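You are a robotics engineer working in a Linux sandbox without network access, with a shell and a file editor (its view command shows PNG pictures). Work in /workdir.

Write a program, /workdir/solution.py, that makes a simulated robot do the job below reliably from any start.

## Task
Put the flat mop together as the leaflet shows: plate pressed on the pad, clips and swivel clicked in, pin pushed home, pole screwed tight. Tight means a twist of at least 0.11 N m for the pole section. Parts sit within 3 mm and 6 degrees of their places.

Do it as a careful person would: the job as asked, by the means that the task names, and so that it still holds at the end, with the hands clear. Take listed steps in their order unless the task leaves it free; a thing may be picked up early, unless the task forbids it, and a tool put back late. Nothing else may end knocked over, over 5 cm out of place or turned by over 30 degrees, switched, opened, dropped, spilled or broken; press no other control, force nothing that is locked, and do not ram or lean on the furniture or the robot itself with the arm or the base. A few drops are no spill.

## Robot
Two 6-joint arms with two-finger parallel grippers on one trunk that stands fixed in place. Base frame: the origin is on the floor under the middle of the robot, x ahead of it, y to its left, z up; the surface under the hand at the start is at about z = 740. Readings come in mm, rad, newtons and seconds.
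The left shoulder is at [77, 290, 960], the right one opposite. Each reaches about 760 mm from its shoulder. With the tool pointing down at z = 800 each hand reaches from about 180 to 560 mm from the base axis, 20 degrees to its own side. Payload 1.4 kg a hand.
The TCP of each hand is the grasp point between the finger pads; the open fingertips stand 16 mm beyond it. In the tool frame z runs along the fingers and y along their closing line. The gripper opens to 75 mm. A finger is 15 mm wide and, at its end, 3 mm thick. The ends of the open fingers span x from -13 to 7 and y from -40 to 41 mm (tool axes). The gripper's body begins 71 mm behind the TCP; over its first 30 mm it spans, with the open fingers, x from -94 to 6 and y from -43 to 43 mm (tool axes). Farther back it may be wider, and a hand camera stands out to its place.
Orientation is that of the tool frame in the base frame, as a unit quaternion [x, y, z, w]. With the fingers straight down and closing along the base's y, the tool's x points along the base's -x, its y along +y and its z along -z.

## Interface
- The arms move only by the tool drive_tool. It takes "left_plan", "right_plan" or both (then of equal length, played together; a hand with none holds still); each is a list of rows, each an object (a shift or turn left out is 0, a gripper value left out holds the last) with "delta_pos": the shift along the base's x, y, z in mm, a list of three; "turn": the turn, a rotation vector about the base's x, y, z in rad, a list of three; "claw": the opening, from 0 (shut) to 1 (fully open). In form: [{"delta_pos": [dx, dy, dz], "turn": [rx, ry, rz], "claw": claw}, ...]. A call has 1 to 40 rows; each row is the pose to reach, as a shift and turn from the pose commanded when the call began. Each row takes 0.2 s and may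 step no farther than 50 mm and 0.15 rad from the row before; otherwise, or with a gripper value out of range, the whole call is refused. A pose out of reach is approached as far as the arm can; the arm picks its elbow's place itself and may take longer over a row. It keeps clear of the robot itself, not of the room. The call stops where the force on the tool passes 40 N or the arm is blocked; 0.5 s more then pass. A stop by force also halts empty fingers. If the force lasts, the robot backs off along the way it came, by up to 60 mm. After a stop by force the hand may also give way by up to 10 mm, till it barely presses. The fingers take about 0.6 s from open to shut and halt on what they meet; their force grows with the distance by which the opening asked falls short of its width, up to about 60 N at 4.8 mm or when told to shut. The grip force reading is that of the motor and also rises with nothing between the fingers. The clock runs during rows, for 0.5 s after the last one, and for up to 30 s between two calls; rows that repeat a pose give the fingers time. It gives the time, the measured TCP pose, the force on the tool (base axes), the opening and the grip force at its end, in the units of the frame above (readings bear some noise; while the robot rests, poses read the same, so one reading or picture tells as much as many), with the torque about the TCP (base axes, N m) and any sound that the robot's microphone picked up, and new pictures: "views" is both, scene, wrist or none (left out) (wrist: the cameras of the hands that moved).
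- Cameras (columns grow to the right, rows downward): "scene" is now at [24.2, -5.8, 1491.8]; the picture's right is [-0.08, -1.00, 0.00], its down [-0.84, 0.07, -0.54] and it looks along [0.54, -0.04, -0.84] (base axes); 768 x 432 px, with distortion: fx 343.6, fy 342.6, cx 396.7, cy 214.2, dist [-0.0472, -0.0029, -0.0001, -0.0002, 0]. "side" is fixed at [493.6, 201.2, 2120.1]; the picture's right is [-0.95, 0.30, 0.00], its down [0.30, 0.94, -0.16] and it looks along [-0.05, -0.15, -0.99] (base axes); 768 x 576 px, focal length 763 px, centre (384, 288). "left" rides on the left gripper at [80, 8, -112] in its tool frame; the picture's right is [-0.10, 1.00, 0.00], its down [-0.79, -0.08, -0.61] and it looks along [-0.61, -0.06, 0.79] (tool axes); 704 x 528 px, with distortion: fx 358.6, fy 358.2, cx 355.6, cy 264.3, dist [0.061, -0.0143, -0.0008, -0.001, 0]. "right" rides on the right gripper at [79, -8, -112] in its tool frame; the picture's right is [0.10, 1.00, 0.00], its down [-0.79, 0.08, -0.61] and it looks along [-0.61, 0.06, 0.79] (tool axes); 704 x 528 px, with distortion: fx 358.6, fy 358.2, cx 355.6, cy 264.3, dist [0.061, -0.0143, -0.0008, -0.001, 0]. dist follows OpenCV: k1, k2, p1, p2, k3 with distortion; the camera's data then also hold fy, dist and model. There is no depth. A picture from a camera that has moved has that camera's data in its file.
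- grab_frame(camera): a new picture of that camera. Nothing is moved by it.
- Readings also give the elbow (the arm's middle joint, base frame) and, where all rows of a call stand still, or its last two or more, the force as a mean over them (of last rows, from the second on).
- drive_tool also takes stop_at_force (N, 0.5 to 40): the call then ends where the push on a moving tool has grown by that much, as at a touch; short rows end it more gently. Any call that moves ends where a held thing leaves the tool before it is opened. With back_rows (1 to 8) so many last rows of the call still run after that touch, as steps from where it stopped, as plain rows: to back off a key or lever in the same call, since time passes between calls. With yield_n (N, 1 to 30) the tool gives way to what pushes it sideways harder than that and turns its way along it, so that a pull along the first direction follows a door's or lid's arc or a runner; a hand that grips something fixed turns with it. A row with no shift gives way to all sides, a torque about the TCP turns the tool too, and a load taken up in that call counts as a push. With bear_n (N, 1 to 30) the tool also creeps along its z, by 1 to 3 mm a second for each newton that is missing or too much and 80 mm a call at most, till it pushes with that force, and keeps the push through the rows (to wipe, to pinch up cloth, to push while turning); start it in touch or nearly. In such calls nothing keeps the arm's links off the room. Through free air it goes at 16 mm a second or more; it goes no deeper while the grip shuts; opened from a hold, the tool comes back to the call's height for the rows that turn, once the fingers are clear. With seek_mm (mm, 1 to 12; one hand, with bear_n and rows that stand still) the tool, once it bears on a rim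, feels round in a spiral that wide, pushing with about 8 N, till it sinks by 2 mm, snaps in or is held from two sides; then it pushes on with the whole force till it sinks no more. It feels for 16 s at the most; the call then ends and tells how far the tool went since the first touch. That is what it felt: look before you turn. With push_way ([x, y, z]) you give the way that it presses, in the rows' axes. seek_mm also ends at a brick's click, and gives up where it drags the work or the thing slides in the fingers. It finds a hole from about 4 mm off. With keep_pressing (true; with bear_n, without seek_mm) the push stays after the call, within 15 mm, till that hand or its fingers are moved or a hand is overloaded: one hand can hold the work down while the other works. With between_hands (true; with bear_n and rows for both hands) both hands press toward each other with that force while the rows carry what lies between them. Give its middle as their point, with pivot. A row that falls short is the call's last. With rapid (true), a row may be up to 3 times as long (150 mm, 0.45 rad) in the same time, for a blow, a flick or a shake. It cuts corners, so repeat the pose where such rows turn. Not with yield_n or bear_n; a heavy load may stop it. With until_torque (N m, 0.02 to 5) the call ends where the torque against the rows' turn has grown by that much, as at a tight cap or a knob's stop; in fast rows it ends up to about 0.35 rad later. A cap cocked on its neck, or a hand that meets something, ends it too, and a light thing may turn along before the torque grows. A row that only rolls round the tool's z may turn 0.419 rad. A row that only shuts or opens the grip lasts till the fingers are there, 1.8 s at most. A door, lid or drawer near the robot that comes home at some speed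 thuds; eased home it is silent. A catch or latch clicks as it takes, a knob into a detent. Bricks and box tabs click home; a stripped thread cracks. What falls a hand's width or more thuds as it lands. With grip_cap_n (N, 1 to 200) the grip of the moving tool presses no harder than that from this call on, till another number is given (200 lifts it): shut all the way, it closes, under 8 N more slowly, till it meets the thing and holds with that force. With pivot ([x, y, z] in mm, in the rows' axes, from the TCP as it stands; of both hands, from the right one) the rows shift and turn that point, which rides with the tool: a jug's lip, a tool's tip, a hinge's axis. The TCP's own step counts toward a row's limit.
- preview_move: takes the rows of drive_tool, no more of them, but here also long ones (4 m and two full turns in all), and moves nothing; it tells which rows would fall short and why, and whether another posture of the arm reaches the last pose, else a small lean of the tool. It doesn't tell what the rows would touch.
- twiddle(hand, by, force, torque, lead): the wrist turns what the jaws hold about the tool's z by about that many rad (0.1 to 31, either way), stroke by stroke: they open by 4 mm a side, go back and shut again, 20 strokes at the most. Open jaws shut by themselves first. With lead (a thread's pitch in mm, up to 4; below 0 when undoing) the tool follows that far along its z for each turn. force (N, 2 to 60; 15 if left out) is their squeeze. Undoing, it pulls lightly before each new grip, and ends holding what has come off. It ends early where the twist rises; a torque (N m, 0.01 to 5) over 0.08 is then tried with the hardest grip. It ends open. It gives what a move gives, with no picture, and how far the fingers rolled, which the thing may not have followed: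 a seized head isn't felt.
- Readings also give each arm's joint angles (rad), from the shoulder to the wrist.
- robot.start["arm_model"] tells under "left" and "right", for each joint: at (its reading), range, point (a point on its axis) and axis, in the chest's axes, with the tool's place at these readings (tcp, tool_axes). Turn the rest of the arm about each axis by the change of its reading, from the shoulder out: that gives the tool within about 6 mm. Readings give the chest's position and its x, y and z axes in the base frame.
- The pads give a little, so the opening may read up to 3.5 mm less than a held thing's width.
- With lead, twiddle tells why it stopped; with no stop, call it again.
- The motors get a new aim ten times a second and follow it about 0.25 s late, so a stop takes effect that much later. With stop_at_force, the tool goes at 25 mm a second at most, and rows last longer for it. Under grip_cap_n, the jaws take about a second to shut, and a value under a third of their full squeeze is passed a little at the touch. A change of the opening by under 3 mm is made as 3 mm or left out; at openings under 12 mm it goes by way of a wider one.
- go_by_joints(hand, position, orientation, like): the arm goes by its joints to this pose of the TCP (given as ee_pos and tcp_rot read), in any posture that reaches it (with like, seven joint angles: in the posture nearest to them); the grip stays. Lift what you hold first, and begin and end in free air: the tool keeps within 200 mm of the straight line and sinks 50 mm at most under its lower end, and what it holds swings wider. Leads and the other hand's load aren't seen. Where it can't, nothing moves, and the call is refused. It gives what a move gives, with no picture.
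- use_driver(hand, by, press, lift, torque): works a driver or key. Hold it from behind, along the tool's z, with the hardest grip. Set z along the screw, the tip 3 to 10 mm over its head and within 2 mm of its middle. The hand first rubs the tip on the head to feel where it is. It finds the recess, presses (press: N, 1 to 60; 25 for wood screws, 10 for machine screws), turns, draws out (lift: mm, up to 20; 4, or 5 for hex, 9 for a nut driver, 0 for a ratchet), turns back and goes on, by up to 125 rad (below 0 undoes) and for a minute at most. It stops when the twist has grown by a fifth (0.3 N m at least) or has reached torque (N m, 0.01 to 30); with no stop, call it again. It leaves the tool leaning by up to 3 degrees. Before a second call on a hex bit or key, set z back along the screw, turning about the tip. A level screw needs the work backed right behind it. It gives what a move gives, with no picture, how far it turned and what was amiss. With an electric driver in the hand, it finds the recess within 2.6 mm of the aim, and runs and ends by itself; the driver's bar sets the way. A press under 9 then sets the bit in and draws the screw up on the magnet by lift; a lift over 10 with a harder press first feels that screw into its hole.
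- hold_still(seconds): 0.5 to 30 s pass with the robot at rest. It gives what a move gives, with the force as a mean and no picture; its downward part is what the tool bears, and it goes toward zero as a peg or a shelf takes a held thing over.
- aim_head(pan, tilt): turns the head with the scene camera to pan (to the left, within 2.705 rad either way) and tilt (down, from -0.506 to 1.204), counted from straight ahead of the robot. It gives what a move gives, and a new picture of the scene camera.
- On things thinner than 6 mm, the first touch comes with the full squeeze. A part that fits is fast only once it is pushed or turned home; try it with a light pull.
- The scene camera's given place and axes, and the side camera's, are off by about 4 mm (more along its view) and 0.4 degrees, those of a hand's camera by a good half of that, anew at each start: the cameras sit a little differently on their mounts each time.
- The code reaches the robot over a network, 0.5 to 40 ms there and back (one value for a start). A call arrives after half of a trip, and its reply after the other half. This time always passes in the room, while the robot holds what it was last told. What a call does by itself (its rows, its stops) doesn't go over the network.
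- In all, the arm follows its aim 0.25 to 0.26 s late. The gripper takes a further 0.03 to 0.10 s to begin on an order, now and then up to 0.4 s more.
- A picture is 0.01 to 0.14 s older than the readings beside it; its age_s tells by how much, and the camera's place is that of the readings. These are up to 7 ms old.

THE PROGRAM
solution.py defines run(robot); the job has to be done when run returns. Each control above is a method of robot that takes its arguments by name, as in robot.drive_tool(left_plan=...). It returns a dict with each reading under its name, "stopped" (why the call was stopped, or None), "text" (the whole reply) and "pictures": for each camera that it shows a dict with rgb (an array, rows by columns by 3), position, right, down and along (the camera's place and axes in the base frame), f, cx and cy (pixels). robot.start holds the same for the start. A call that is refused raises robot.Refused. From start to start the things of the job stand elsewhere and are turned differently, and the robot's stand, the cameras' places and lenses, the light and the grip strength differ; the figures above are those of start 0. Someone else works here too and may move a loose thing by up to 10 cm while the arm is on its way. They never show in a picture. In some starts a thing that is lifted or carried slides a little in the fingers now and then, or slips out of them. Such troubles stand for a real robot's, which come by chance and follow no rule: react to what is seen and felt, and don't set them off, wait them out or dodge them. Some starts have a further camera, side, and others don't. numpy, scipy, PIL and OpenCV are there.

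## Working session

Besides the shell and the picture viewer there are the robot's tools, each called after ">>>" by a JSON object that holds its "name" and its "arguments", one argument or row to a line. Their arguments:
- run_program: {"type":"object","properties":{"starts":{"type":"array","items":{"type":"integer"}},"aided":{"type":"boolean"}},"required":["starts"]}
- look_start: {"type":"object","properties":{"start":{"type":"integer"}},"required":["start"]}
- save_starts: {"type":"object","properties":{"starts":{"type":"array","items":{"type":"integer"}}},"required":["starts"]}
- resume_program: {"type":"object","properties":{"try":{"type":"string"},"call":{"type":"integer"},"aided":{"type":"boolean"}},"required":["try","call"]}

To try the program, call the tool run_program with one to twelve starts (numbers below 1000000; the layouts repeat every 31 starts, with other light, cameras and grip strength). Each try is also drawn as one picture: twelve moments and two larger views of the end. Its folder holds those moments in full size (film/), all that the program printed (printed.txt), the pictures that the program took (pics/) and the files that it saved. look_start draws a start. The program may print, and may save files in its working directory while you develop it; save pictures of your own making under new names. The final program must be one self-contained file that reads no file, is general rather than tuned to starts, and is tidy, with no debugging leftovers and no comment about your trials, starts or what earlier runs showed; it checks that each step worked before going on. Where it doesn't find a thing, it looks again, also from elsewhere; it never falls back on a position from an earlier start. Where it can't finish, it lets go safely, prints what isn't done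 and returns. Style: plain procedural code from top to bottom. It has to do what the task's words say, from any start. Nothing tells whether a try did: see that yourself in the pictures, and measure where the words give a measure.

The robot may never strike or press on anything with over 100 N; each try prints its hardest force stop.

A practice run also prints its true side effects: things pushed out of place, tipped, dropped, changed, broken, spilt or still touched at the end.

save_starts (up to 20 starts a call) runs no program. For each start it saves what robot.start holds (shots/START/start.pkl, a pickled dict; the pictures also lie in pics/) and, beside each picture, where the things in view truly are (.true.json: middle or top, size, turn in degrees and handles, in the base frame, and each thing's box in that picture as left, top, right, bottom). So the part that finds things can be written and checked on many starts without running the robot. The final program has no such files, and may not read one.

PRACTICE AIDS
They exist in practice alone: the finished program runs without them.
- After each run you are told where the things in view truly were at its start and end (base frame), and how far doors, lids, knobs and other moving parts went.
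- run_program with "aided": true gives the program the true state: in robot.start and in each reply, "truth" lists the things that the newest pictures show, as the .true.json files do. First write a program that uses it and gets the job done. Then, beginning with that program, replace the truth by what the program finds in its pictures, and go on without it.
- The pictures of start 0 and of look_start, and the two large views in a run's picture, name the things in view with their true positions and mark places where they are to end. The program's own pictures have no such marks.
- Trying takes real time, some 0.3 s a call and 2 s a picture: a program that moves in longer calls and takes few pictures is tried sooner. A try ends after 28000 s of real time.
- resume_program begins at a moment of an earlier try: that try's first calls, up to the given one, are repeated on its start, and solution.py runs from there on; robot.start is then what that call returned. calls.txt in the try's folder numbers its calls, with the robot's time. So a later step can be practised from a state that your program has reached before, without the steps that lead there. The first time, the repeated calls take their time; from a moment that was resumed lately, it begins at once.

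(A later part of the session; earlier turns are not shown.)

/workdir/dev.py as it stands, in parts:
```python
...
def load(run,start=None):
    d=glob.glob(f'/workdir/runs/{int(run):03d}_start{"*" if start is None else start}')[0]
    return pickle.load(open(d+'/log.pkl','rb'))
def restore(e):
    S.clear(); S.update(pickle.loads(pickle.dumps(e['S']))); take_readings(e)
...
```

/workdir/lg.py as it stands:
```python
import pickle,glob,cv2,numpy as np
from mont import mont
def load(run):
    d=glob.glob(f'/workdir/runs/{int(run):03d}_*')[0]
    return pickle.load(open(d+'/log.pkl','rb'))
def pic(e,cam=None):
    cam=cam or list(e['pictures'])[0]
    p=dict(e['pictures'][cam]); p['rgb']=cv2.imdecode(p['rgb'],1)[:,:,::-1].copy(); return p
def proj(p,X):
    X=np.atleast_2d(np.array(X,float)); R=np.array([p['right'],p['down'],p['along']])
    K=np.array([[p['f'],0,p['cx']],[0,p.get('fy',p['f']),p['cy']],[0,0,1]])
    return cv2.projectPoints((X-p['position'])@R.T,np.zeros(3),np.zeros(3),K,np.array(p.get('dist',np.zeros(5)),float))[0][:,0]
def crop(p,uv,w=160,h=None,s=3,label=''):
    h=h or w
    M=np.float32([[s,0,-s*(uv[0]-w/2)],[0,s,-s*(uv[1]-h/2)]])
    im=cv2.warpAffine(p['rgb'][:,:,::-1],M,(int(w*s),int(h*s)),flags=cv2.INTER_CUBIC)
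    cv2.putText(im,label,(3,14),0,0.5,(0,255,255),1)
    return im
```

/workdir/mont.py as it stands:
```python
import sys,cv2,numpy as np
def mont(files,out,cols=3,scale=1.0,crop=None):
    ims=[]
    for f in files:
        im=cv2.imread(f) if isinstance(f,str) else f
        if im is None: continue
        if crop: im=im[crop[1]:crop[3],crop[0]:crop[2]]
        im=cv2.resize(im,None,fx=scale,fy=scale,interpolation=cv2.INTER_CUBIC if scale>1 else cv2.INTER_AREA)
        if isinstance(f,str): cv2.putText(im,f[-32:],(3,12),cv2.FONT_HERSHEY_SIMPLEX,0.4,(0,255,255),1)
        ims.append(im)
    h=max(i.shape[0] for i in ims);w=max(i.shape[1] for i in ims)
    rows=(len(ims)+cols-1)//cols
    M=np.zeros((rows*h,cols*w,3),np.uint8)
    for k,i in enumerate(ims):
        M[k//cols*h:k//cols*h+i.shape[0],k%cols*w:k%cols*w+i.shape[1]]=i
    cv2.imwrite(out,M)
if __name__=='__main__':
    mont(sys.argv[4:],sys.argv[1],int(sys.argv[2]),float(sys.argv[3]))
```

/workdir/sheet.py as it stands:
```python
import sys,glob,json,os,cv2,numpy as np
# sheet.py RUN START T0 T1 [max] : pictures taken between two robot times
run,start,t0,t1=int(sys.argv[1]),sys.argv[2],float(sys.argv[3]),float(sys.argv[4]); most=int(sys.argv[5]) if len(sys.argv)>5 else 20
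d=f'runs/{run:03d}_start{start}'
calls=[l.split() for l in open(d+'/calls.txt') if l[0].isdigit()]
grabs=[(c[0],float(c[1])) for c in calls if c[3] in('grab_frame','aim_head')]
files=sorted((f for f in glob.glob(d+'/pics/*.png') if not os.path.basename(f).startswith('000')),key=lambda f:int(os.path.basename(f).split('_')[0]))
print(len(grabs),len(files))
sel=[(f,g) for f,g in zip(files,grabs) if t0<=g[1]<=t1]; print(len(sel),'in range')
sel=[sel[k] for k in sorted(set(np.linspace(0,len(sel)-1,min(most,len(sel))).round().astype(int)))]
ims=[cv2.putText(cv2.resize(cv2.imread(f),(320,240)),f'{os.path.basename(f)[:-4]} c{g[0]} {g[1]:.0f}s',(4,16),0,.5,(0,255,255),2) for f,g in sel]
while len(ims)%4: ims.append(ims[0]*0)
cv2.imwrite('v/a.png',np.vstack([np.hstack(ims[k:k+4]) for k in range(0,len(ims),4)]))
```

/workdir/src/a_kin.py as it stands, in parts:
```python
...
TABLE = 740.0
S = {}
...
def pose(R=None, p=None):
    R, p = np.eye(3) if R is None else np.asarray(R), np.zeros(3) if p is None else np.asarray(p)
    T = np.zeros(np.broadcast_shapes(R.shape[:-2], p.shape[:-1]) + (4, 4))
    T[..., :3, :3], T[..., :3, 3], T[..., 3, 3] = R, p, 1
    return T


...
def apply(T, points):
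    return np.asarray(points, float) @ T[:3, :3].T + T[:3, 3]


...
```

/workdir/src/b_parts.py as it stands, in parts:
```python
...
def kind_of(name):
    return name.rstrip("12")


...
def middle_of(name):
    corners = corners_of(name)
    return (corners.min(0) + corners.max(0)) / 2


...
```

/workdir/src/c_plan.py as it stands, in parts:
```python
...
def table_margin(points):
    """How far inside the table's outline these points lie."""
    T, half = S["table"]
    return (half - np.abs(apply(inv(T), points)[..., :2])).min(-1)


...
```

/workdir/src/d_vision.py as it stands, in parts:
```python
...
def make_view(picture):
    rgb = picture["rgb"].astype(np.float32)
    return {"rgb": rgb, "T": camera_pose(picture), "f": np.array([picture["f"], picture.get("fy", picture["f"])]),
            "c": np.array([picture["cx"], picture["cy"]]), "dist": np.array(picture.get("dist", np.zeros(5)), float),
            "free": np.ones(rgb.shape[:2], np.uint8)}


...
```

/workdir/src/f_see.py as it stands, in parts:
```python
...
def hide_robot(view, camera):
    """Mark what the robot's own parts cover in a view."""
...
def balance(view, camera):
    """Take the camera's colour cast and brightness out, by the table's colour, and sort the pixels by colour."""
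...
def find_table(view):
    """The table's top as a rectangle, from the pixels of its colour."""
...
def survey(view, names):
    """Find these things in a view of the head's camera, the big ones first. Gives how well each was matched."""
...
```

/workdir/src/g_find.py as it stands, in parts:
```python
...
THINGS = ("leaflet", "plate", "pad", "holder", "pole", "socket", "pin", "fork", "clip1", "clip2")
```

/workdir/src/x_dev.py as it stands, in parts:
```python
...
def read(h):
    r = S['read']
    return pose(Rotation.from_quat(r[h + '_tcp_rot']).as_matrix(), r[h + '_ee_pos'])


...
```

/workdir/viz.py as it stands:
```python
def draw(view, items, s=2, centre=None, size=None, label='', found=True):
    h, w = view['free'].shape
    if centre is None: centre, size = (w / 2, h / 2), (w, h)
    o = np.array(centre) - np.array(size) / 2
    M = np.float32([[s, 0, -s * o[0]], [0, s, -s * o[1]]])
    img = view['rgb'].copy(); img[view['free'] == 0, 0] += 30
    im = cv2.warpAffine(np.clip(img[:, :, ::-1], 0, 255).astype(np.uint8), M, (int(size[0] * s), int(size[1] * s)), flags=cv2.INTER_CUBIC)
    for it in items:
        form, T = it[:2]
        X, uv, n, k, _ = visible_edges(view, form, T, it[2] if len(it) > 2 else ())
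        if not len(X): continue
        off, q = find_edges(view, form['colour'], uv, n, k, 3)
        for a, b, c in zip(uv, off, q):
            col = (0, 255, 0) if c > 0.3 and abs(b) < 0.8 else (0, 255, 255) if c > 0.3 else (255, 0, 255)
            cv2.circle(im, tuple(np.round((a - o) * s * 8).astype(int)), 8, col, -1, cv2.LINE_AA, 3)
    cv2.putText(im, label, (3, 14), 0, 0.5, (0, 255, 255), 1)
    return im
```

View /workdir/runs/050_start417/film.png

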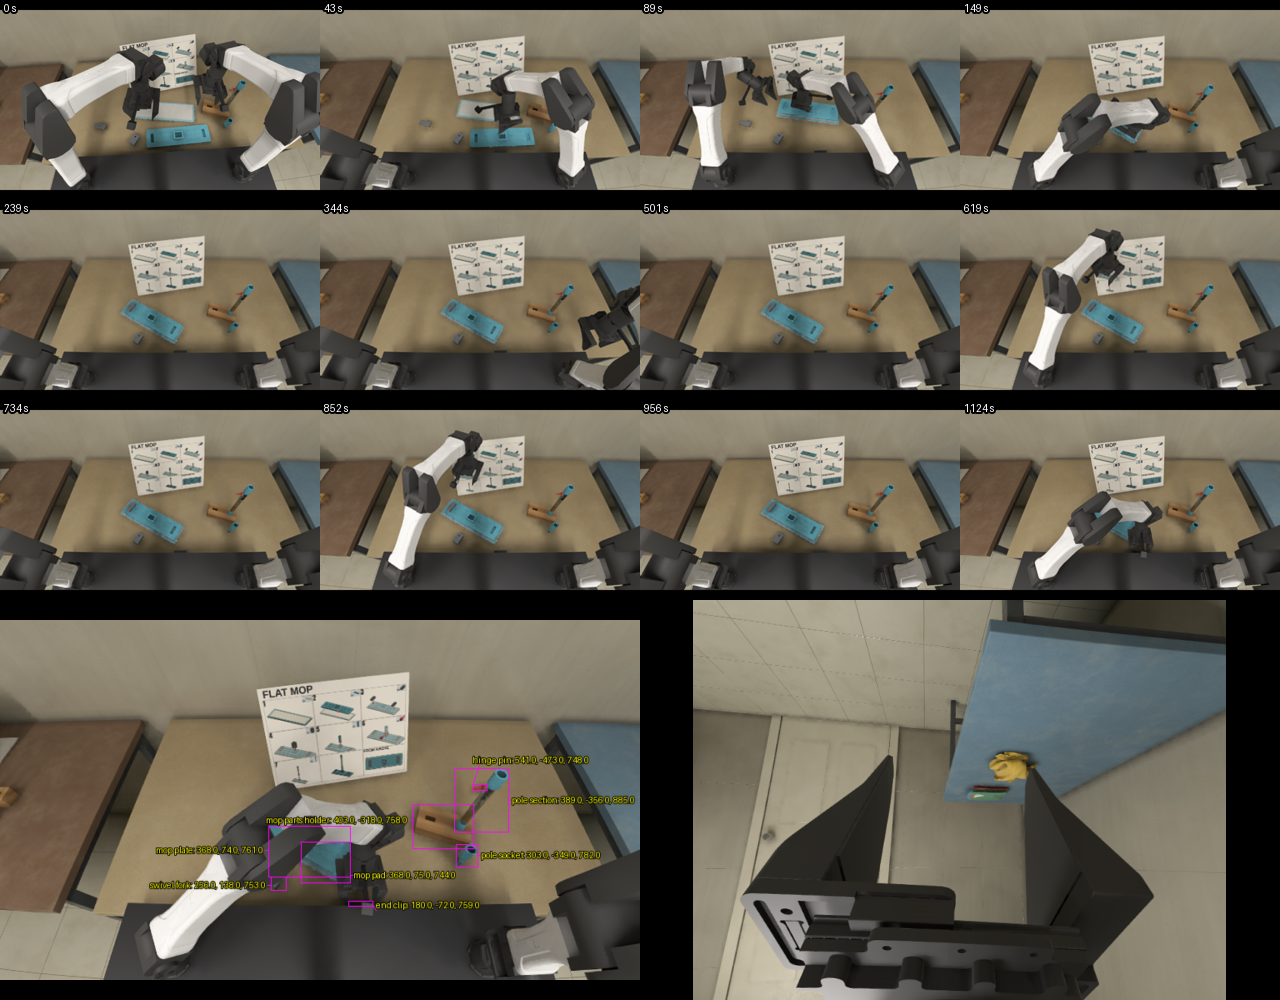

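View /workdir/v/a1.png

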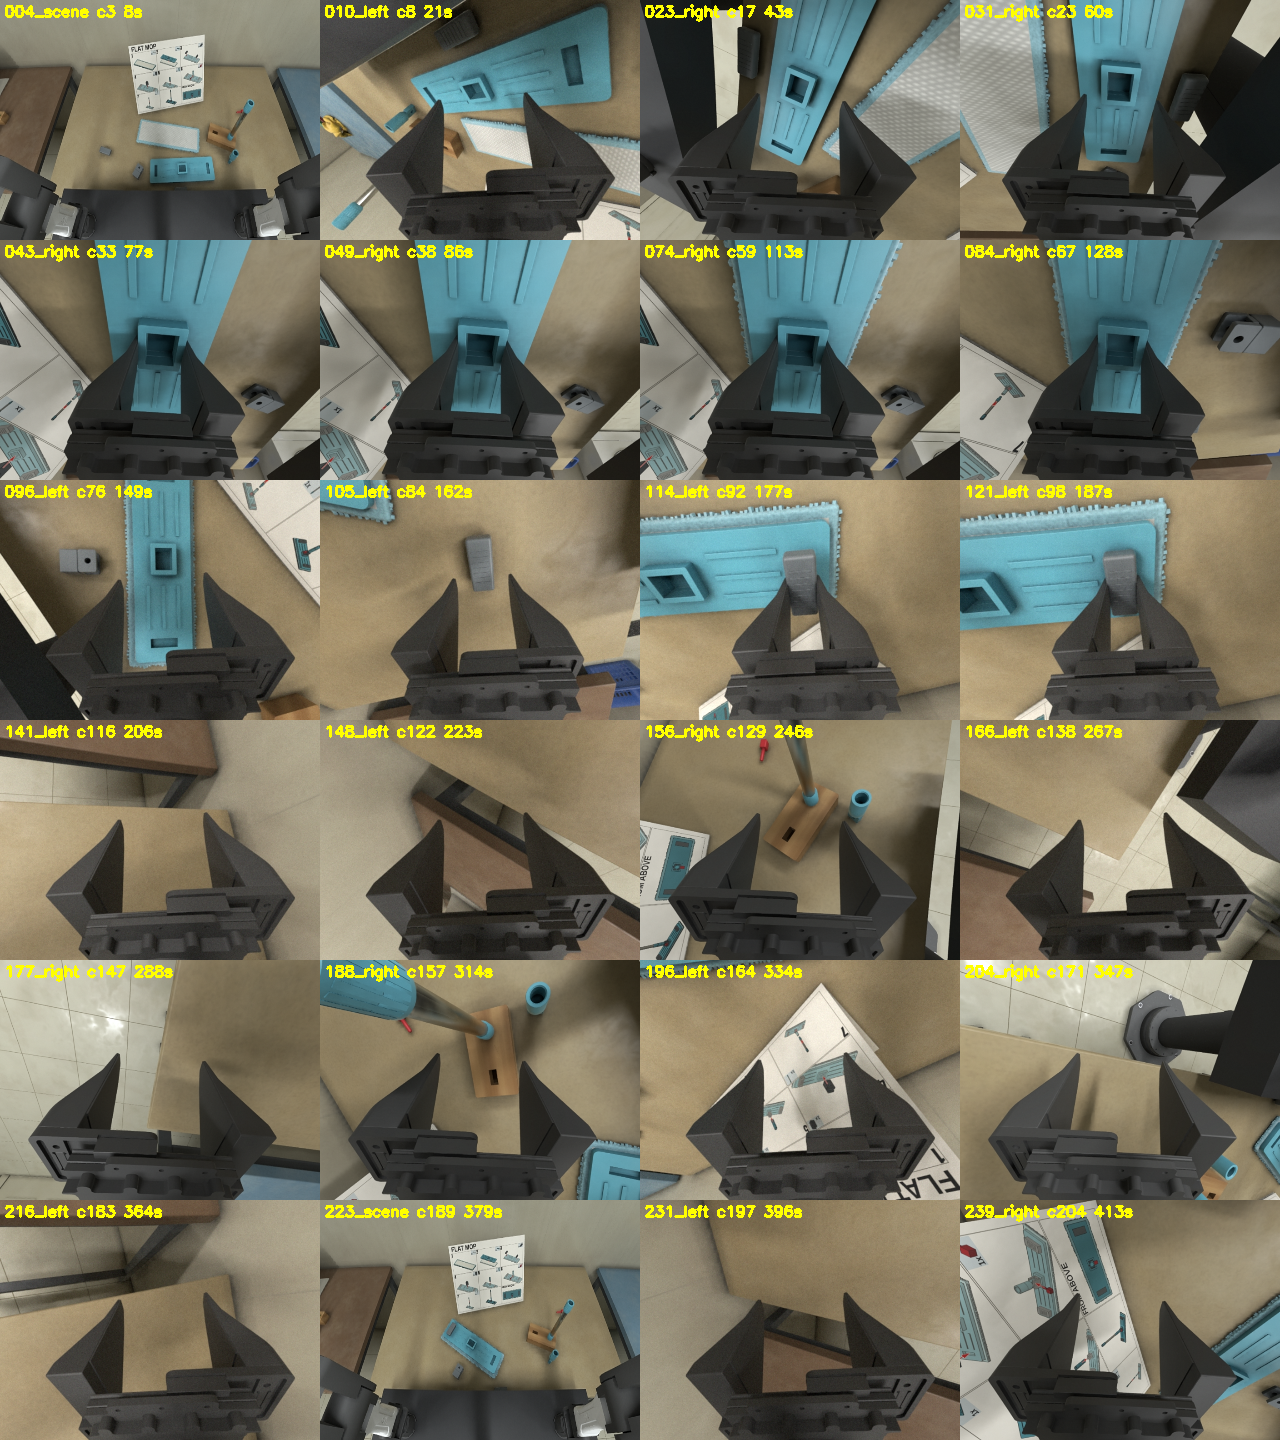

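View /workdir/v/a2.png

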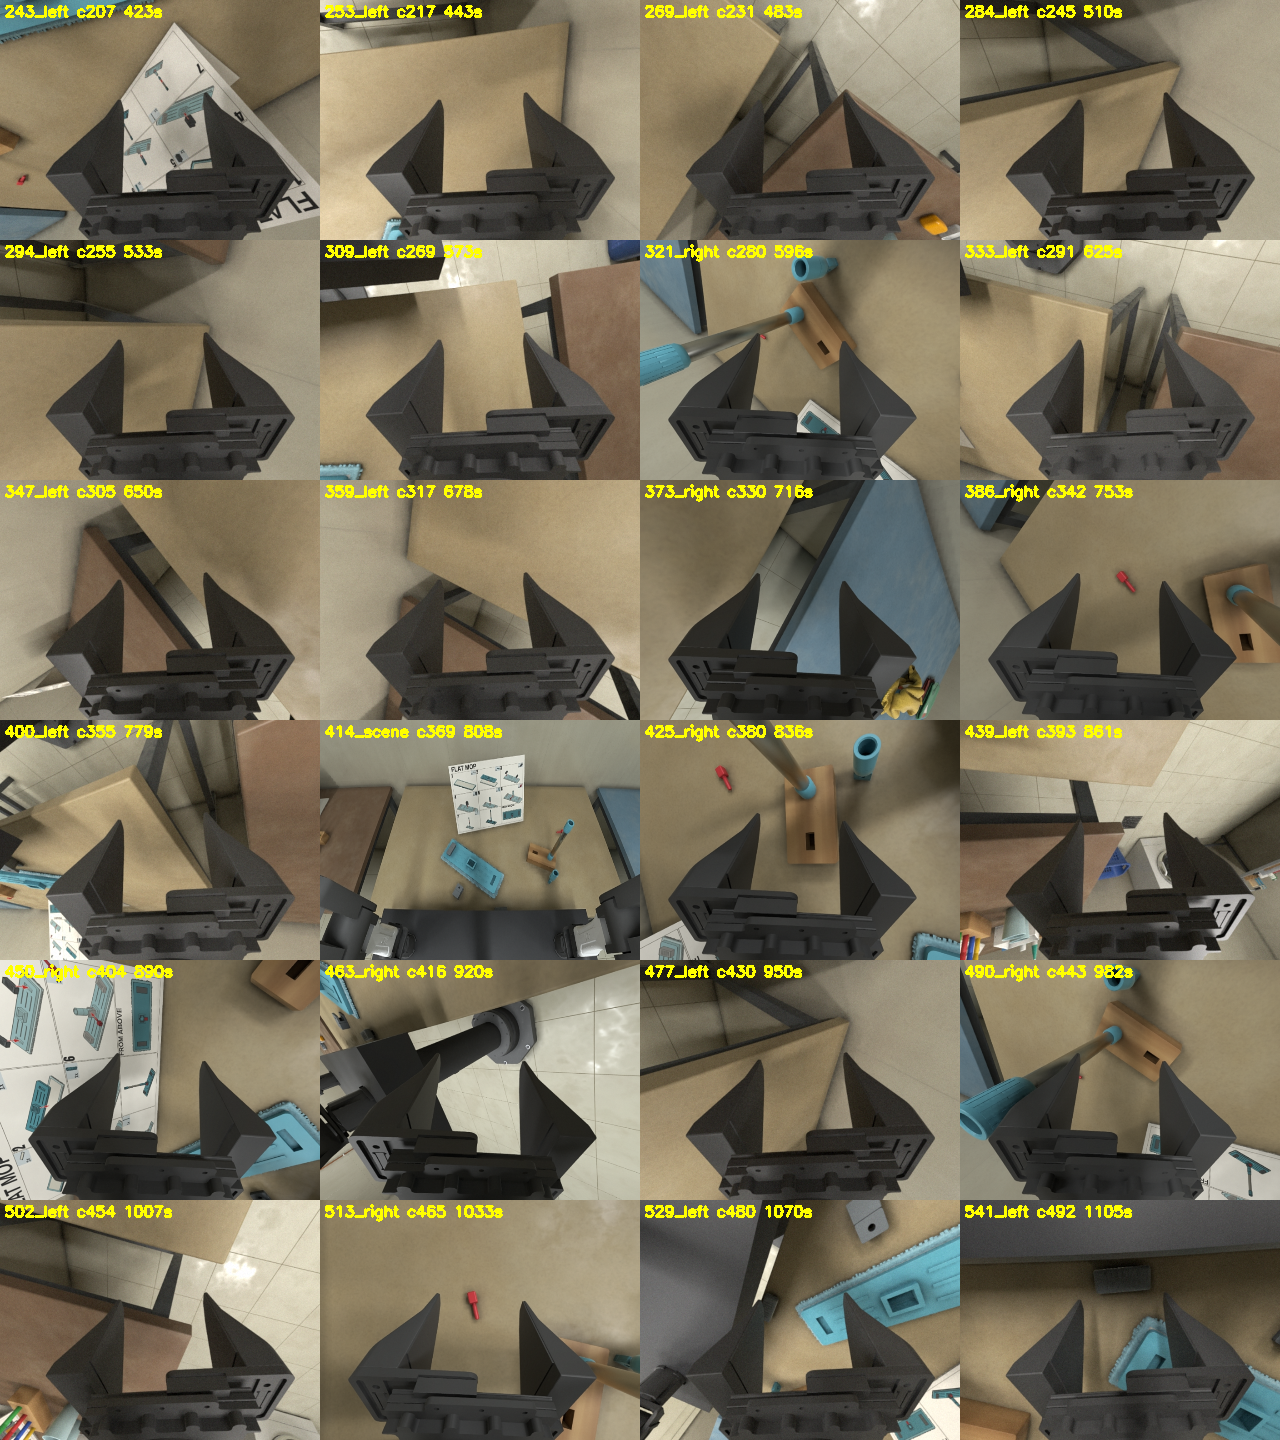

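```bash
cd /workdir && sed -n 1,60p t80.py; cat src/d_vision.py | sed -n 1,60p; cat src/x_log.py | head -80
```

```text
exec(open('dev.py').read())
for f in ('i_handle','j_steps'): exec(open(f'/workdir/src/{f}.py').read())
def note(*a): pass
def diag(name):
    T0=S['at'][name]; print(name,T0[:3,3],np.degrees(heading(T0)),T0[2,:3])
    tb=GRASPS[kind_of(name)]
    for hand in HANDS:
        T=T0@tb['T']; down=T[:,2,2]<0.1
        q,ok=joints_for(hand,T,0.07); ok&=down
        back,ok2=joints_for(hand,shifted(T,-STANDOFF*T[:,:3,2]),0.02); ok3=joints_for(hand,shifted(T,STANDOFF*UP),0.02)[1]
        c=handling_costs(hand,name,T0,np.ones(len(T),bool))
        print(hand,'down',down.sum(),'ik',ok.sum(),'back',(ok&ok2).sum(),'up',(ok&ok2&ok3).sum(),'clear',np.isfinite(c).sum(),c.min())
        for k in np.flatnonzero(ok)[::max(1,ok.sum()//6)]:
            w=tb['width'][k]
            print('   w',w,'tilt',round(np.degrees(tool_tilts(name,T0)[k])),np.degrees(q[k]).round(),ok2[k],ok3[k],'clr',clearance(hand,q[k],open_for(w),alone=True).round(1),clearance(hand,back[k],open_for(w),alone=True).round(1),'wrist',chain(hand,q[k])[3].round())
if __name__=='__main__':
  for st,i,name in ((20,237,'fork'),(25,164,'fork'),(18,267,'pin'),(23,23,'plate')):
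    L=load(43,st); restore(L[i]); print('==',st); diag(name)


# ---------------------------------------------------------------- pictures and edge fitting


def camera_pose(picture):
    U, _, V = np.linalg.svd(np.column_stack([picture["right"], picture["down"], picture["along"]]))
    return pose(U @ V, picture["position"])


def make_view(picture):
    rgb = picture["rgb"].astype(np.float32)
    return {"rgb": rgb, "T": camera_pose(picture), "f": np.array([picture["f"], picture.get("fy", picture["f"])]),
            "c": np.array([picture["cx"], picture["cy"]]), "dist": np.array(picture.get("dist", np.zeros(5)), float),
            "free": np.ones(rgb.shape[:2], np.uint8)}


def project(view, points):
    X = apply(inv(view["T"]), points)
    z = np.maximum(X[:, 2], 1.0)
    x, y = np.clip(X[:, 0] / z, -1.8, 1.8), np.clip(X[:, 1] / z, -1.8, 1.8)
    k1, k2, p1, p2, _ = view["dist"]
    r2 = np.minimum(x * x + y * y, 2.5)
    g = 1 + r2 * (k1 + k2 * r2)
    return np.column_stack([x * g + 2 * p1 * x * y + p2 * (r2 + 2 * x * x),
                            y * g + 2 * p2 * x * y + p1 * (r2 + 2 * y * y)]) * view["f"] + view["c"]


def rays(view, uv):
    K = np.array([[view["f"][0], 0, view["c"][0]], [0, view["f"][1], view["c"][1]], [0, 0, 1]])
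    n = cv2.undistortPoints(np.asarray(uv, float).reshape(-1, 1, 2), K, view["dist"])[:, 0]
    return np.column_stack([n, np.ones(len(n))]) @ view["T"][:3, :3].T


def on_level(view, uv, z):
    d = rays(view, uv)
    return view["T"][:3, 3] + d * ((z - view["T"][2, 3]) / np.minimum(d[:, 2], -0.02))[:, None]


def crosses(solids, eye, points, grow, far):
    """Which of the rays from the eye through the points meet a solid before `far` (1 at the point)."""
    hit = np.zeros(len(points), bool)
    for s in solids:
        N = s["planes"][:, :3]
        rate = (points - eye) @ N.T
        rate[np.abs(rate) < 1e-9] = 1e-9
        t = -(N @ eye + s["planes"][:, 3] - grow) / rate
        enter = np.where(rate < 0, t, 0).max(1)
        hit |= enter < np.minimum(np.where(rate > 0, t, np.inf).min(1), far)
    return hit


def visible_edges(view, form, T, others=()):
    """The edge samples of a shape that a view can show: points, pixels, outward pixel normals, kinds."""
    eye = apply(inv(T), view["T"][:3, 3])
    kind, sight = form["kind"], eye - form["core"]
    sight /= np.linalg.norm(sight, axis=1)[:, None]
    f1, f2 = (sight * form["n1"]).sum(1), (sight * form["n2"]).sum(1)
    out = np.cross(form["tangent"], sight)
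    length = np.linalg.norm(out, axis=1)


# ---- development logging
import pickle
LOG = []
np.set_printoptions(precision=2, suppress=True, linewidth=170)


class Spy:
    def __init__(self, robot):
        self.robot = robot; self.start = robot.start; self.Refused = robot.Refused
        self.keep('start', {}, robot.start); LOG[0]['offset'] = globals().get('OFFSET', 0)

    def keep(self, name, kw, r):
        e = {k: v for k, v in r.items() if k not in ('pictures', 'text')}
        e['pictures'] = {c: dict(p, rgb=cv2.imencode('.jpg', p['rgb'][:, :, ::-1], [cv2.IMWRITE_JPEG_QUALITY, 97, cv2.IMWRITE_JPEG_SAMPLING_FACTOR, cv2.IMWRITE_JPEG_SAMPLING_FACTOR_444])[1]) for c, p in r.get('pictures', {}).items()}
        e['call'] = name; e['kw'] = kw
        e['S'] = pickle.loads(pickle.dumps({k: v for k, v in S.items() if k not in ('robot', 'views', 'overview')}))
        LOG.append(e)

    def __getattr__(self, name):
        def f(**kw):
            _DOG['in_call'] = True
            try: r = getattr(self.robot, name)(**kw)
            finally: _DOG.update(in_call=False, t=time.time())
            self.keep(name, kw, r)
            extra = {k: v for k, v in r.items() if k not in self.start and k not in ('stopped', 'text', 'taken', 'pictures', 'truth') and 'allow a turn' not in k and 'mean force' not in k and 'stops so far' not in k and 'stopped in' not in k and 'is in reach' not in k}
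            if extra or r.get('stopped'): note('REPLY', name, r.get('stopped'), extra)
            return r
        return f


np.set_printoptions(legacy='1.25')


def note(*a):
    t = [e['time'] for e in LOG if 'time' in e]
    print(f'[{len(LOG) - 1 + LOG[0]["offset"]} t={t[-1]:.0f}]', *a, flush=True)


def finish():
    print(' ' * 2600)
    _DOG['done'] = True
    print('real time', round(time.time() - _DOG['t0']), 'cpu', round(time.process_time()), 'calls', len(LOG), 'pictures', sum(len(e['pictures']) for e in LOG))
    pickle.dump(LOG, open('log.pkl', 'wb'))


def truth_things(r):
    names = {'mop pad': 'pad', 'mop plate': 'plate', 'pole socket': 'socket', 'hinge pin': 'pin', 'end clip': 'clip', 'swivel fork': 'fork', 'pole section': 'pole', 'mop parts holder': 'holder', 'mop leaflet': 'leaflet'}
    out = {}
    for t in r['truth']:
        n = names[t['name']]; R = spin(2, math.radians(t['yaw']))
        mid = {'pin': (0, 5.5, 0)}.get(n, (0, 0, t['size'][2] / 2))
        if n == 'fork' and t['tilt'] > 45: R = R @ spin(0, math.pi / 2)
        if n == 'clip': n += '2' if 'clip1' in out else '1'
        out[n] = pose(R, np.array(t['centre']) - R @ mid)
    return out


def truly(*names):
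    r = [e for e in LOG if e.get('truth')]
    return ' '.join(f"<{t['name'].split()[-1]} {t['centre']} {t['yaw']} {t['tilt']}>" for t in r[-1]['truth'] if any(n in t['name'] for n in names)) if r else ''


def D(d):
    return np.asarray(d) * (1, 1, 1, 57.3, 57.3, 57.3)


def resume_state(robot):
    import base64, zlib
    S.clear(); S.update(pickle.loads(zlib.decompress(base64.b64decode(STATE)))); S.setdefault('upset', set()); S['robot'] = robot; take_readings(robot.start)
```

```bash
cd /workdir && cat dev.py; ls runs/050_start417/pics | head -20; cat runs/050_start417/pics/010_left.json | head -c 900; echo; ls runs/050_start417/pics/*.json | wc -l; ls shots | head -50 | tr '\n' ' '; ls runs/*/log.pkl | tr '\n' ' '
```

```text
import time, sys
import sys,pickle,glob
for f in ('a_kin','b_shapes','b_parts','c_plan','d_vision','e_robot','f_see','g_find','h_grasp','x_dog','x_log'):
    exec(open(f'/workdir/src/{f}.py').read())
from lg import pic,crop
from mont import mont
exec(open('/workdir/viz.py').read())
def load(run,start=None):
    d=glob.glob(f'/workdir/runs/{int(run):03d}_start{"*" if start is None else start}')[0]
    return pickle.load(open(d+'/log.pkl','rb'))
def restore(e):
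    S.clear(); S.update(pickle.loads(pickle.dumps(e['S']))); take_readings(e)
def view_of(L,i,cam=None):
    e=L[i]; restore(e); cam=cam or list(e['pictures'])[0]
    v=make_view(pic(e,cam))
    if cam!='scene': v=dict(v,T=tool(cam)@S['mount'][cam],hand=cam)
    hide_robot(v,cam); v=balance(v,cam)
    return dict(v,reach=5) if cam=='scene' else v
def note(*a): print(*a)
def rectify(v,T,z,x0,x1,y0,y1,s=4,grid=10):
    xs,ys=np.meshgrid(np.arange(x0,x1,1/s),np.arange(y1,y0,-1/s))
    uv=project(v,apply(T,np.column_stack([xs.ravel(),ys.ravel(),np.full(xs.size,z)]))).reshape(*xs.shape,2).astype(np.float32)
    im=np.clip(cv2.remap(v['rgb'],uv,None,cv2.INTER_CUBIC)[:,:,::-1]*1.2,0,255).astype(np.uint8).copy()
    for x in np.arange(math.ceil(x0/grid)*grid,x1,grid):
        for y in np.arange(math.ceil(y0/grid)*grid,y1,grid): cv2.circle(im,(round((x-x0)*s),round((y1-y)*s)),1,(0,0,255),-1)
    return im
def show(L,i,names,s=2,size=(230,200),label=None,after=True):
    v=view_of(L,i); at=L[i+1]['S']['at'] if after and i+1<len(L) else S['at']
    c=project(v,apply(at[names[0]],middle_of(names[0]))[None])[0]
    c=np.clip(c,np.array(size)/2,np.array(v['free'].shape[::-1])-np.array(size)/2)
    return draw(v,[(form_of(n),at[n]) for n in names],s,c,size,label or str(i))
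000_left.json
000_left.png
000_right.json
000_right.png
000_scene.json
000_scene.png
000_side.json
000_side.png
004_scene.json
004_scene.png
005_scene.json
005_scene.png
008_left.json
008_left.png
010_left.json
010_left.png
013_left.json
013_left.png
018_right.json
018_right.png
{"position": [160.4, 73.9, 941.1], "right": [0.3369, 0.7779, -0.5303], "down": [0.7638, 0.1035, 0.6371], "along": [0.5505, -0.6197, -0.5593], "f": 358.6, "cx": 355.6, "cy": 264.3, "fy": 358.2, "dist": [0.061, -0.0143, -0.0008, -0.001, 0], "model": "radial", "age_s": 0.022}
206
0 1 10 11 12 13 14 15 16 17 18 19 2 20 21 22 23 24 25 26 27 28 29 3 30 4 5 6 7 8 9 runs/004_start13/log.pkl runs/006_start21/log.pkl runs/007_start2/log.pkl runs/008_start0/log.pkl runs/008_start12/log.pkl runs/008_start5/log.pkl runs/008_start7/log.pkl runs/009_start13/log.pkl runs/010_start13/log.pkl runs/011_start13/log.pkl runs/011_start3/log.pkl runs/012_start3/log.pkl runs/013_start13/log.pkl runs/013_start21/log.pkl runs/013_start3/log.pkl runs/014_start13/log.pkl runs/014_start3/log.pkl runs/015_start13/log.pkl runs/015_start21/log.pkl runs/015_start3/log.pkl runs/016_start16/log.pkl runs/016_start22/log.pkl runs/016_start3/log.pkl runs/016_start7/log.pkl runs/017_start16/log.pkl runs/017_start22/log.pkl runs/017_start3/log.pkl runs/017_start7/log.pkl runs/018_start7/log.pkl runs/019_start7/log.pkl runs/020_start7/log.pkl runs/021_start7/log.pkl runs/022_start7/log.pkl runs/023_start7/log.pkl runs/024_start7/log.pkl runs/025_start7/log.pkl runs/026_start0/log.pkl runs/026_start12/log.pkl runs/026_start13/log.pkl runs/026_start22/log.pkl runs/026_start3/log.pkl runs/026_start7/log.pkl runs/027_start12/log.pkl runs/028_start12/log.pkl runs/029_start12/log.pkl runs/030_start12/log.pkl runs/031_start0/log.pkl runs/031_start13/log.pkl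 runs/031_start7/log.pkl runs/032_start0/log.pkl runs/032_start7/log.pkl runs/034_start7/log.pkl runs/035_start1/log.pkl runs/035_start12/log.pkl runs/035_start13/log.pkl runs/035_start7/log.pkl runs/036_start0/log.pkl runs/036_start1/log.pkl runs/036_start11/log.pkl runs/036_start3/log.pkl runs/036_start7/log.pkl runs/036_start8/log.pkl runs/037_start0/log.pkl runs/037_start2/log.pkl runs/037_start3/log.pkl runs/037_start4/log.pkl runs/037_start5/log.pkl runs/037_start6/log.pkl runs/037_start8/log.pkl runs/037_start9/log.pkl runs/038_start0/log.pkl runs/038_start1/log.pkl runs/038_start3/log.pkl runs/038_start4/log.pkl runs/038_start5/log.pkl runs/038_start6/log.pkl runs/038_start8/log.pkl runs/038_start9/log.pkl runs/039_start1/log.pkl runs/040_start8/log.pkl runs/041_start1/log.pkl runs/041_start10/log.pkl runs/041_start11/log.pkl runs/041_start12/log.pkl runs/041_start13/log.pkl runs/041_start2/log.pkl runs/041_start4/log.pkl runs/041_start5/log.pkl runs/041_start6/log.pkl runs/041_start7/log.pkl runs/041_start8/log.pkl runs/041_start9/log.pkl runs/042_start7/log.pkl runs/043_start14/log.pkl runs/043_start15/log.pkl runs/043_start16/log.pkl runs/043_start17/log.pkl runs/043_start18/log.pkl runs/043_start19/log.pkl runs/043_start20/log.pkl runs/043_start21/log.pkl runs/043_start22/log.pkl runs/043_start23/log.pkl runs/043_start24/log.pkl runs/043_start25/log.pkl runs/044_start14/log.pkl runs/044_start18/log.pkl runs/044_start20/log.pkl runs/044_start23/log.pkl runs/044_start25/log.pkl runs/044_start26/log.pkl runs/044_start27/log.pkl runs/044_start28/log.pkl runs/044_start29/log.pkl runs/044_start30/log.pkl runs/044_start31/log.pkl runs/044_start34/log.pkl runs/045_start23/log.pkl runs/046_start23/log.pkl runs/048_start312/log.pkl runs/048_start317/log.pkl runs/049_start317/log.pkl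 
```

```bash
cd /workdir && cat tab.py | head -30; cat > t100.py <<'EOF'
exec(open('t80.py').read().split("if __name__")[0])
import json
def rawpic(f):
    p=json.load(open(f[:-4]+'.json')); p['rgb']=cv2.imread(f)[:,:,::-1].copy(); return p
def truth_of(lay):
    out={}
    for f in glob.glob(f'shots/{lay}/pics/*.true.json'):
        t=json.load(open(f)); t=t if isinstance(t,list) else t.get('things',t)
        for x in t: out[(x['name'],tuple(np.round(x['centre'][:2],-1)))]=x
    return list(out.values())
NAMES={'pad':'mop pad','plate':'mop plate','socket':'pole socket','pin':'hinge pin','clip':'end clip','fork':'swivel fork','pole':'pole section','holder':'mop parts holder','leaflet':'mop leaflet'}
L0=load(44,14)
def first_view(run,st):
    i=next(k for k,e in enumerate(L0) if e['call']=='grab_frame'); restore(L0[i]); S['at']={}; S['gain']={}; S['table']=(pose(None,(450,0,TABLE)),np.array([200.,450.]))
    f=sorted(glob.glob(f'runs/{run:03d}_start{st}/pics/00[1-9]_scene.png'))[1]
    v=make_view(rawpic(f)); hide_robot(v,'scene'); v=dict(balance(v,'scene'),reach=5); find_table(v); return v
if __name__=='__main__':
  for run,sts in ((50,range(415,427)),(47,range(310,322))):
    for st in sts:
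        v=first_view(run,st); tr=truth_of(st%31); out=[]
        sc={}
        _s=search
        def search(view,name,*a,**k):
            r=_s(view,name,*a,**k); sc[name]=r; return r
        m=survey(v,THINGS); search=_s
        for n in THINGS:
            if n not in m: out.append(f'{n}:NONE'); continue
            p=apply(S['at'][n],middle_of(n)); d=min([np.linalg.norm(p[:2]-t['centre'][:2]) for t in tr if t['name']==NAMES[kind_of(n)]]+[999])
            if n!='leaflet' and (d>20 or m[n]<0.5): out.append(f"{n}:{m[n]:.2f}/{sc[n]['score']:.2f}{' FALSE@'+str(p[:2].round())+' margin %d'%table_margin(p) if d>20 else ''}")
        print(st,st%31,*out,flush=True)
EOF
timeout 550 python3 t100.py 2>&1 | cut -c1-220 | head -40
```

```text
import json,glob,pickle,sys
def truth(s):
    T={}
    for f in glob.glob(f'/workdir/shots/{s}/pics/*.true.json'):
        for t in json.load(open(f))['things']:
            T[(t['name'],tuple(t['centre']))]=t
    return [T[k] for k in sorted(T)]
if __name__=='__main__':
  ab={'end clip':'clip','hinge pin':'pin','mop leaflet':'leaf','mop pad':'pad','mop parts holder':'hold','mop plate':'plate','pole section':'pole','pole socket':'SOCK','swivel fork':'fork'}
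  for s in range(31):
    o=f'{s:2d} '
    for t in truth(s):
        if t['name'] in('mop leaflet','mop parts holder'): continue
        c=t['centre']
        o+=f"{ab[t['name']]}({c[0]:.0f},{c[1]:.0f}"+(f",{c[2]:.0f},t{t['tilt']}" if t['name']=='pole socket' or (t['tilt'] not in (0,90)) else '')+(f",y{t['yaw']:.0f}" if t['name'] in('mop pad','mop plate') else '')+") "
    print(o)
415 12
416 13
417 14 pin:0.30/0.88 clip2:0.47/0.41 FALSE@[678. 623.] margin -13
418 15 socket:0.43/0.87
419 16
420 17 socket:0.40/0.90
421 18
422 19
423 20 holder:0.64/0.77 FALSE@[ 599. -429.] margin 345
424 21
425 22 holder:0.61/0.78 FALSE@[ 678. -367.] margin 341
426 23
310 0
311 1
312 2
313 3 socket:NONE
314 4
315 5
316 6 holder:0.48/0.76
317 7
318 8
319 9
320 10 socket:NONE
321 11
```

```bash
cd /workdir && python3 sheet.py 50 421 612 700 20; awk '$2>=600 && $2<=705' runs/050_start421/calls.txt | awk '{printf "%s:%s:%s ", $1,$2,substr($4,1,4)}'; sed -n 60,219p src/h_grasp.py
```

```text
327 327
19 in range
366:602.7:driv 367:602.7:prev 368:605.4:driv 369:605.4:grab 370:605.4:grab 371:611.6:driv 372:611.7:prev 373:613.0:driv 374:613.0:prev 375:614.3:driv 376:614.3:prev 377:615.6:driv 378:615.6:prev 379:617.1:driv 380:618.4:driv 381:620.1:driv 382:622.5:driv 383:622.5:grab 384:625.9:driv 385:625.9:grab 386:628.6:driv 387:628.6:grab 388:632.3:driv 389:632.3:grab 390:636.2:driv 391:637.5:driv 392:638.8:driv 393:638.8:grab 394:640.4:driv 395:640.4:grab 396:644.0:driv 397:645.3:driv 398:647.0:driv 399:647.0:grab 400:651.0:driv 401:651.0:grab 402:653.9:driv 403:653.9:grab 404:657.6:driv 405:657.6:grab 406:661.5:driv 407:662.8:driv 408:664.1:driv 409:664.1:grab 410:665.5:driv 411:665.5:grab 412:670.1:driv 413:671.4:driv 414:673.1:driv 415:673.1:grab 416:677.1:driv 417:677.1:grab 418:679.5:driv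 419:679.5:grab 420:683.2:driv 421:683.2:grab 422:687.1:driv 423:688.4:driv 424:689.7:driv 425:689.7:grab 426:691.1:driv 427:691.2:grab 428:695.0:driv 429:696.3:driv 430:698.0:driv 431:698.0:grab 432:701.6:driv 433:701.6:grab 434:704.8:driv 435:704.8:grab     way = way_in(name, place) if depth else -UP
    index = np.flatnonzero(among)
    T = place @ table["T"][index]
    index, T = index[T[:, 2, 2] < 0.1], T[T[:, 2, 2] < 0.1]
    q, ok = joints_for(hand, T, 0.07)
    index, T, q = index[ok], T[ok], q[ok]
    back, ok = joints_for(hand, shifted(T, -STANDOFF * T[:, :3, 2]), 0.02)
    ok &= joints_for(hand, shifted(T, -(depth or STANDOFF) * way), 0.02)[1]
    before, floor = dict(S["at"]), floor_under(name, place)
    put(name, place)
    for width in np.unique(table["width"][index[ok]]):
        some = np.flatnonzero(ok & (table["width"][index] == width))
        for postures, opening, skip in ((q, open_for(width), ()), (q, width, (name,)), ((2 * q + back) / 3, open_for(width), ()),
                                        (back, open_for(width), ())):
            if len(some):
                some = some[clearance(hand, postures[some], opening, None, skip, floor, OTHER[hand] not in S["busy"]) > 1.0]
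        margin = np.minimum(q[some] - Q_LOW, Q_HIGH - q[some])
        cost[index[some]] = 2 * np.exp(-margin / 0.15).sum(1) + 12 * np.maximum(0, 1.2 - q[some, 2]) ** 2 + 0.1 * np.abs(q[some, 5])
        cost[index[some]] += 3.0 * behind_shelf(hand, shifted(T[some], -STANDOFF * T[some, :3, 2]), place[:3, 3])
        if depth and kind_of(name) == "clip" and len(some):
            cost[index[some]] += np.maximum(0, 3 - clearance(hand, q[some], width, None, (name,), floor, True))
        if depth and name not in ("socket", "pole"):
            cost[index[some]] += 1.2 * np.maximum(0, softness(hand, q[some], way) - 3.2)
        if depth and name == "pole":
            cost[index[some]] += np.maximum(0, 2.1 - stroke_of(hand, T[some], place[:3, 3])) * 4
    S["at"] = before
    return cost


def orbit(T, point, angles):
    """Tool poses turned clockwise, as seen from above, about the upright line through a point."""
    return pose(None, point) @ pose(spin(2, -np.asarray(angles))) @ pose(None, -point) @ T[..., None, :, :]


def stroke_of(hand, T, point):
    """How far the tool can go clockwise round a point from these poses."""
    return 0.1 * np.cumprod(joints_for(hand, orbit(T, point, np.arange(0.1, 3.0, 0.1)), 0.1)[1], -1).sum(-1)


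def way_in(name, place):
    return place[:3, 1] if name == "pin" else -UP


def tool_tilts(name, place):
    return np.arccos(np.clip(-(place @ GRASPS[kind_of(name)]["T"])[:, 2, 2], -1, 1))


def goal_costs(name, goals, depth):
    """For each hand and grasp: what the rest of the way costs, and the place to go to next."""
    table, onward = GRASPS[kind_of(name)], {}
    for hand in HANDS:
        costs = np.array([grasp_costs(hand, name, goal, table["last"] < 5, depth) + table["last"]
                          + 3 * np.abs(tool_tilts(name, goal) - IDEAL_TILT[kind_of(name)]) for goal in goals])
        onward[hand] = costs.min(0), np.array(goals)[costs.argmin(0)]
    return onward


def free_spots(name, count=7):
    """Places on the table, well apart from each other, where a part may be set down for a while."""
    grid = np.array([(x, y, TABLE + 12) for x in range(230, 560, 20) for y in range(-480, 481, 20)], float)
    things = obstacles((name,))[1:]
    room = gaps(grid[:, None], np.zeros(1), things, 130.0)
    cost = 3 * np.maximum(0, 1 - room / 110) + np.abs(grid[:, 0] - 350) / 200 + np.abs(np.abs(grid[:, 1]) - 230) / 400
    cost += 4 * np.maximum(0, 1 - table_margin(grid) / 140) + S["rng"].uniform(0, 0.2, len(grid))
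    cost[(room < 45) | (table_margin(grid) < 45) | kept_free(grid)] = np.inf
    spots = []
    for _ in range(count):
        if np.isfinite(cost.min()):
            spots.append((grid[cost.argmin()], cost.min()))
            cost[np.linalg.norm(grid - spots[-1][0], axis=1) < 110] = np.inf
    return spots


def mop_room_cost(places, skip):
    """How tight it would be for the plate at these places (inf where there is no room)."""
    grid = np.array([(x, y, 3) for x in np.linspace(-170, 170, 12) for y in (-52, 0, 52)])
    points = grid @ places[:, :3, :3].transpose(0, 2, 1) + places[:, None, :3, 3]
    room, margin = gaps(points, np.full(len(grid), 6.0), obstacles(skip), 70.0), table_margin(points).min(1)
    return np.where((room > 12) & (margin > -20), 6 * (1 - room / 70) ** 2 + np.maximum(0, 1 - margin / 20) ** 2, np.inf)


def plate_places(headings, cost_at):
    """Places where there is room to lay the plate down, the best first, and their costs."""
    places = np.array([pose(spin(2, a), (x, y, plate_height())) for x in range(240, 600, 20) for y in range(-300, 301, 30) for a in headings])
    cost = mop_room_cost(places, ("plate",)) + cost_at(places[:, :3, 3])
    order = np.argsort(cost)[:np.isfinite(cost).sum()]
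    return places[order], cost[order]


def kept_free(points):
    """Which points lie where the mop is to be put together."""
    return np.any([(np.abs(apply(inv(bench), points)[:, :2]) < (240, 105)).all(1) for bench in (ACROSS, END_ON)], 0)


def handling_costs(hand, name, place, among):
    return grasp_costs(hand, name, place, among) + np.maximum(0, tool_tilts(name, place) - 0.5) * (name != "pole")


def relay_places(name, rests):
    """Places where a part may be set down for a while, with their costs."""
    if name == "plate":
        places, cost = plate_places(np.arange(0, 2 * math.pi, math.pi / 6),
                                    lambda points: np.abs(points[:, 0] - 380) / 100 + S["rng"].uniform(0, 8, len(points)))
        T = level(S["at"]["plate"], plate_height())
        near = np.array([nudged(T, d) for d in S["rng"].uniform((-70, -70, 0, 0, 0, -0.4), (70, 70, 0, 0, 0, 0.4), (600, 6))])
        near_cost = mop_room_cost(near, ("plate",)) + np.abs(near[:, 0, 3] - 380) / 50
        return [*zip(places[:60], cost), *((near[k], near_cost[k]) for k in np.argsort(near_cost)[:25] if np.isfinite(near_cost[k]))]
    turns = [spin(2, yaw) @ R for R in rests for yaw in np.arange(0, 2 * math.pi, math.pi / (2 if name == "socket" and R[2, 2] > 0.9 else 6))]
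    return [(resting(name, R, point), cost + np.linalg.norm(point - S["at"][name][:3, 3]) / 400) for point, cost in free_spots(name) for R in turns]


def by_relay(name, onward, rests, wanted):
    """The costs of the wanted grasps if the part is set down on a free spot and taken anew for the way onward."""
    carrying = GRASPS[kind_of(name)]["carrying"]
    result = {hand: (np.full(len(carrying), np.inf), np.tile(np.eye(4), (len(carrying), 1, 1))) for hand in HANDS}
    for place, spot_cost in relay_places(name, rests):
        from_above = tool_tilts(name, place) < 1.2
        then = min((cost + carrying + handling_costs(hand, name, place, cost < cost[from_above].min(initial=np.inf) + 3)).min()
                   for hand, (cost, _) in onward.items()) if onward else 0.0
        for hand in HANDS:
            cost, places = result[hand]
            least = then + 0.5 * spot_cost + RELAY
            total = least + handling_costs(hand, name, place, wanted[hand] & (least < cost))
            places[total < cost] = place
            np.minimum(cost, total, out=cost)
    return result


def cheapest(here, onward):
    return min((((here[hand] + cost).min(), hand, (here[hand] + cost).argmin(), places[(here[hand] + cost).argmin()])
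                for hand, (cost, places) in onward.items()), key=lambda choice: choice[0])


def pick_costs(name):
    carrying = GRASPS[kind_of(name)]["carrying"]
    here = {hand: handling_costs(hand, name, S["at"][name], np.isfinite(carrying)) + carrying for hand in HANDS}
    least = min(cost.min() for cost in here.values())
    return here, {hand: cost < least + 5 for hand, cost in here.items()}


def plan(name, goals, depth=STANDOFF):
    """How to take a part next: (hand, grasp, where to, whether that is its goal)."""
    (here, good), at_goal = pick_costs(name), goal_costs(name, goals, depth)
    ideal = min(cost.min() for cost, _ in at_goal.values())
    if not np.isfinite(ideal):
        raise Trouble(f"the place of the {kind_of(name)} is out of reach")
    direct = best = cheapest(here, at_goal)
    standing, onward = [spin(0, QUARTER * (name == "pole"))], at_goal
    lying = [T[:3, :3] for R in rests_of(name) if abs(R[2, 2]) < 0.1 and name not in ("pin", "pole") for T in twins(name, pose(R))]
    levels = [standing, lying or standing, [S["at"][name][:3, :3]]] if name != "plate" else [standing]
    first = min(cost.min() for cost in here.values()) + RELAY + (12 if name == "plate" else 1)
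    for last, rests, bad in zip([None, *levels], levels, (first, 12, 25)):
        if best[0] > ideal + bad and any(wanted.any() for wanted in good.values()):
            if last:
                further = by_relay(name, onward, last, dict.fromkeys(HANDS, np.ones(len(here["left"]), bool)))
                onward = {hand: (np.minimum(onward[hand][0], further[hand][0]), None) for hand in HANDS}
            best = min(best, cheapest(here, by_relay(name, onward, rests, good)), key=lambda choice: choice[0])
    if not np.isfinite(best[0]):
        raise Trouble(f"the {kind_of(name)} can't be taken as it lies")
    return *best[1:], best is direct
```

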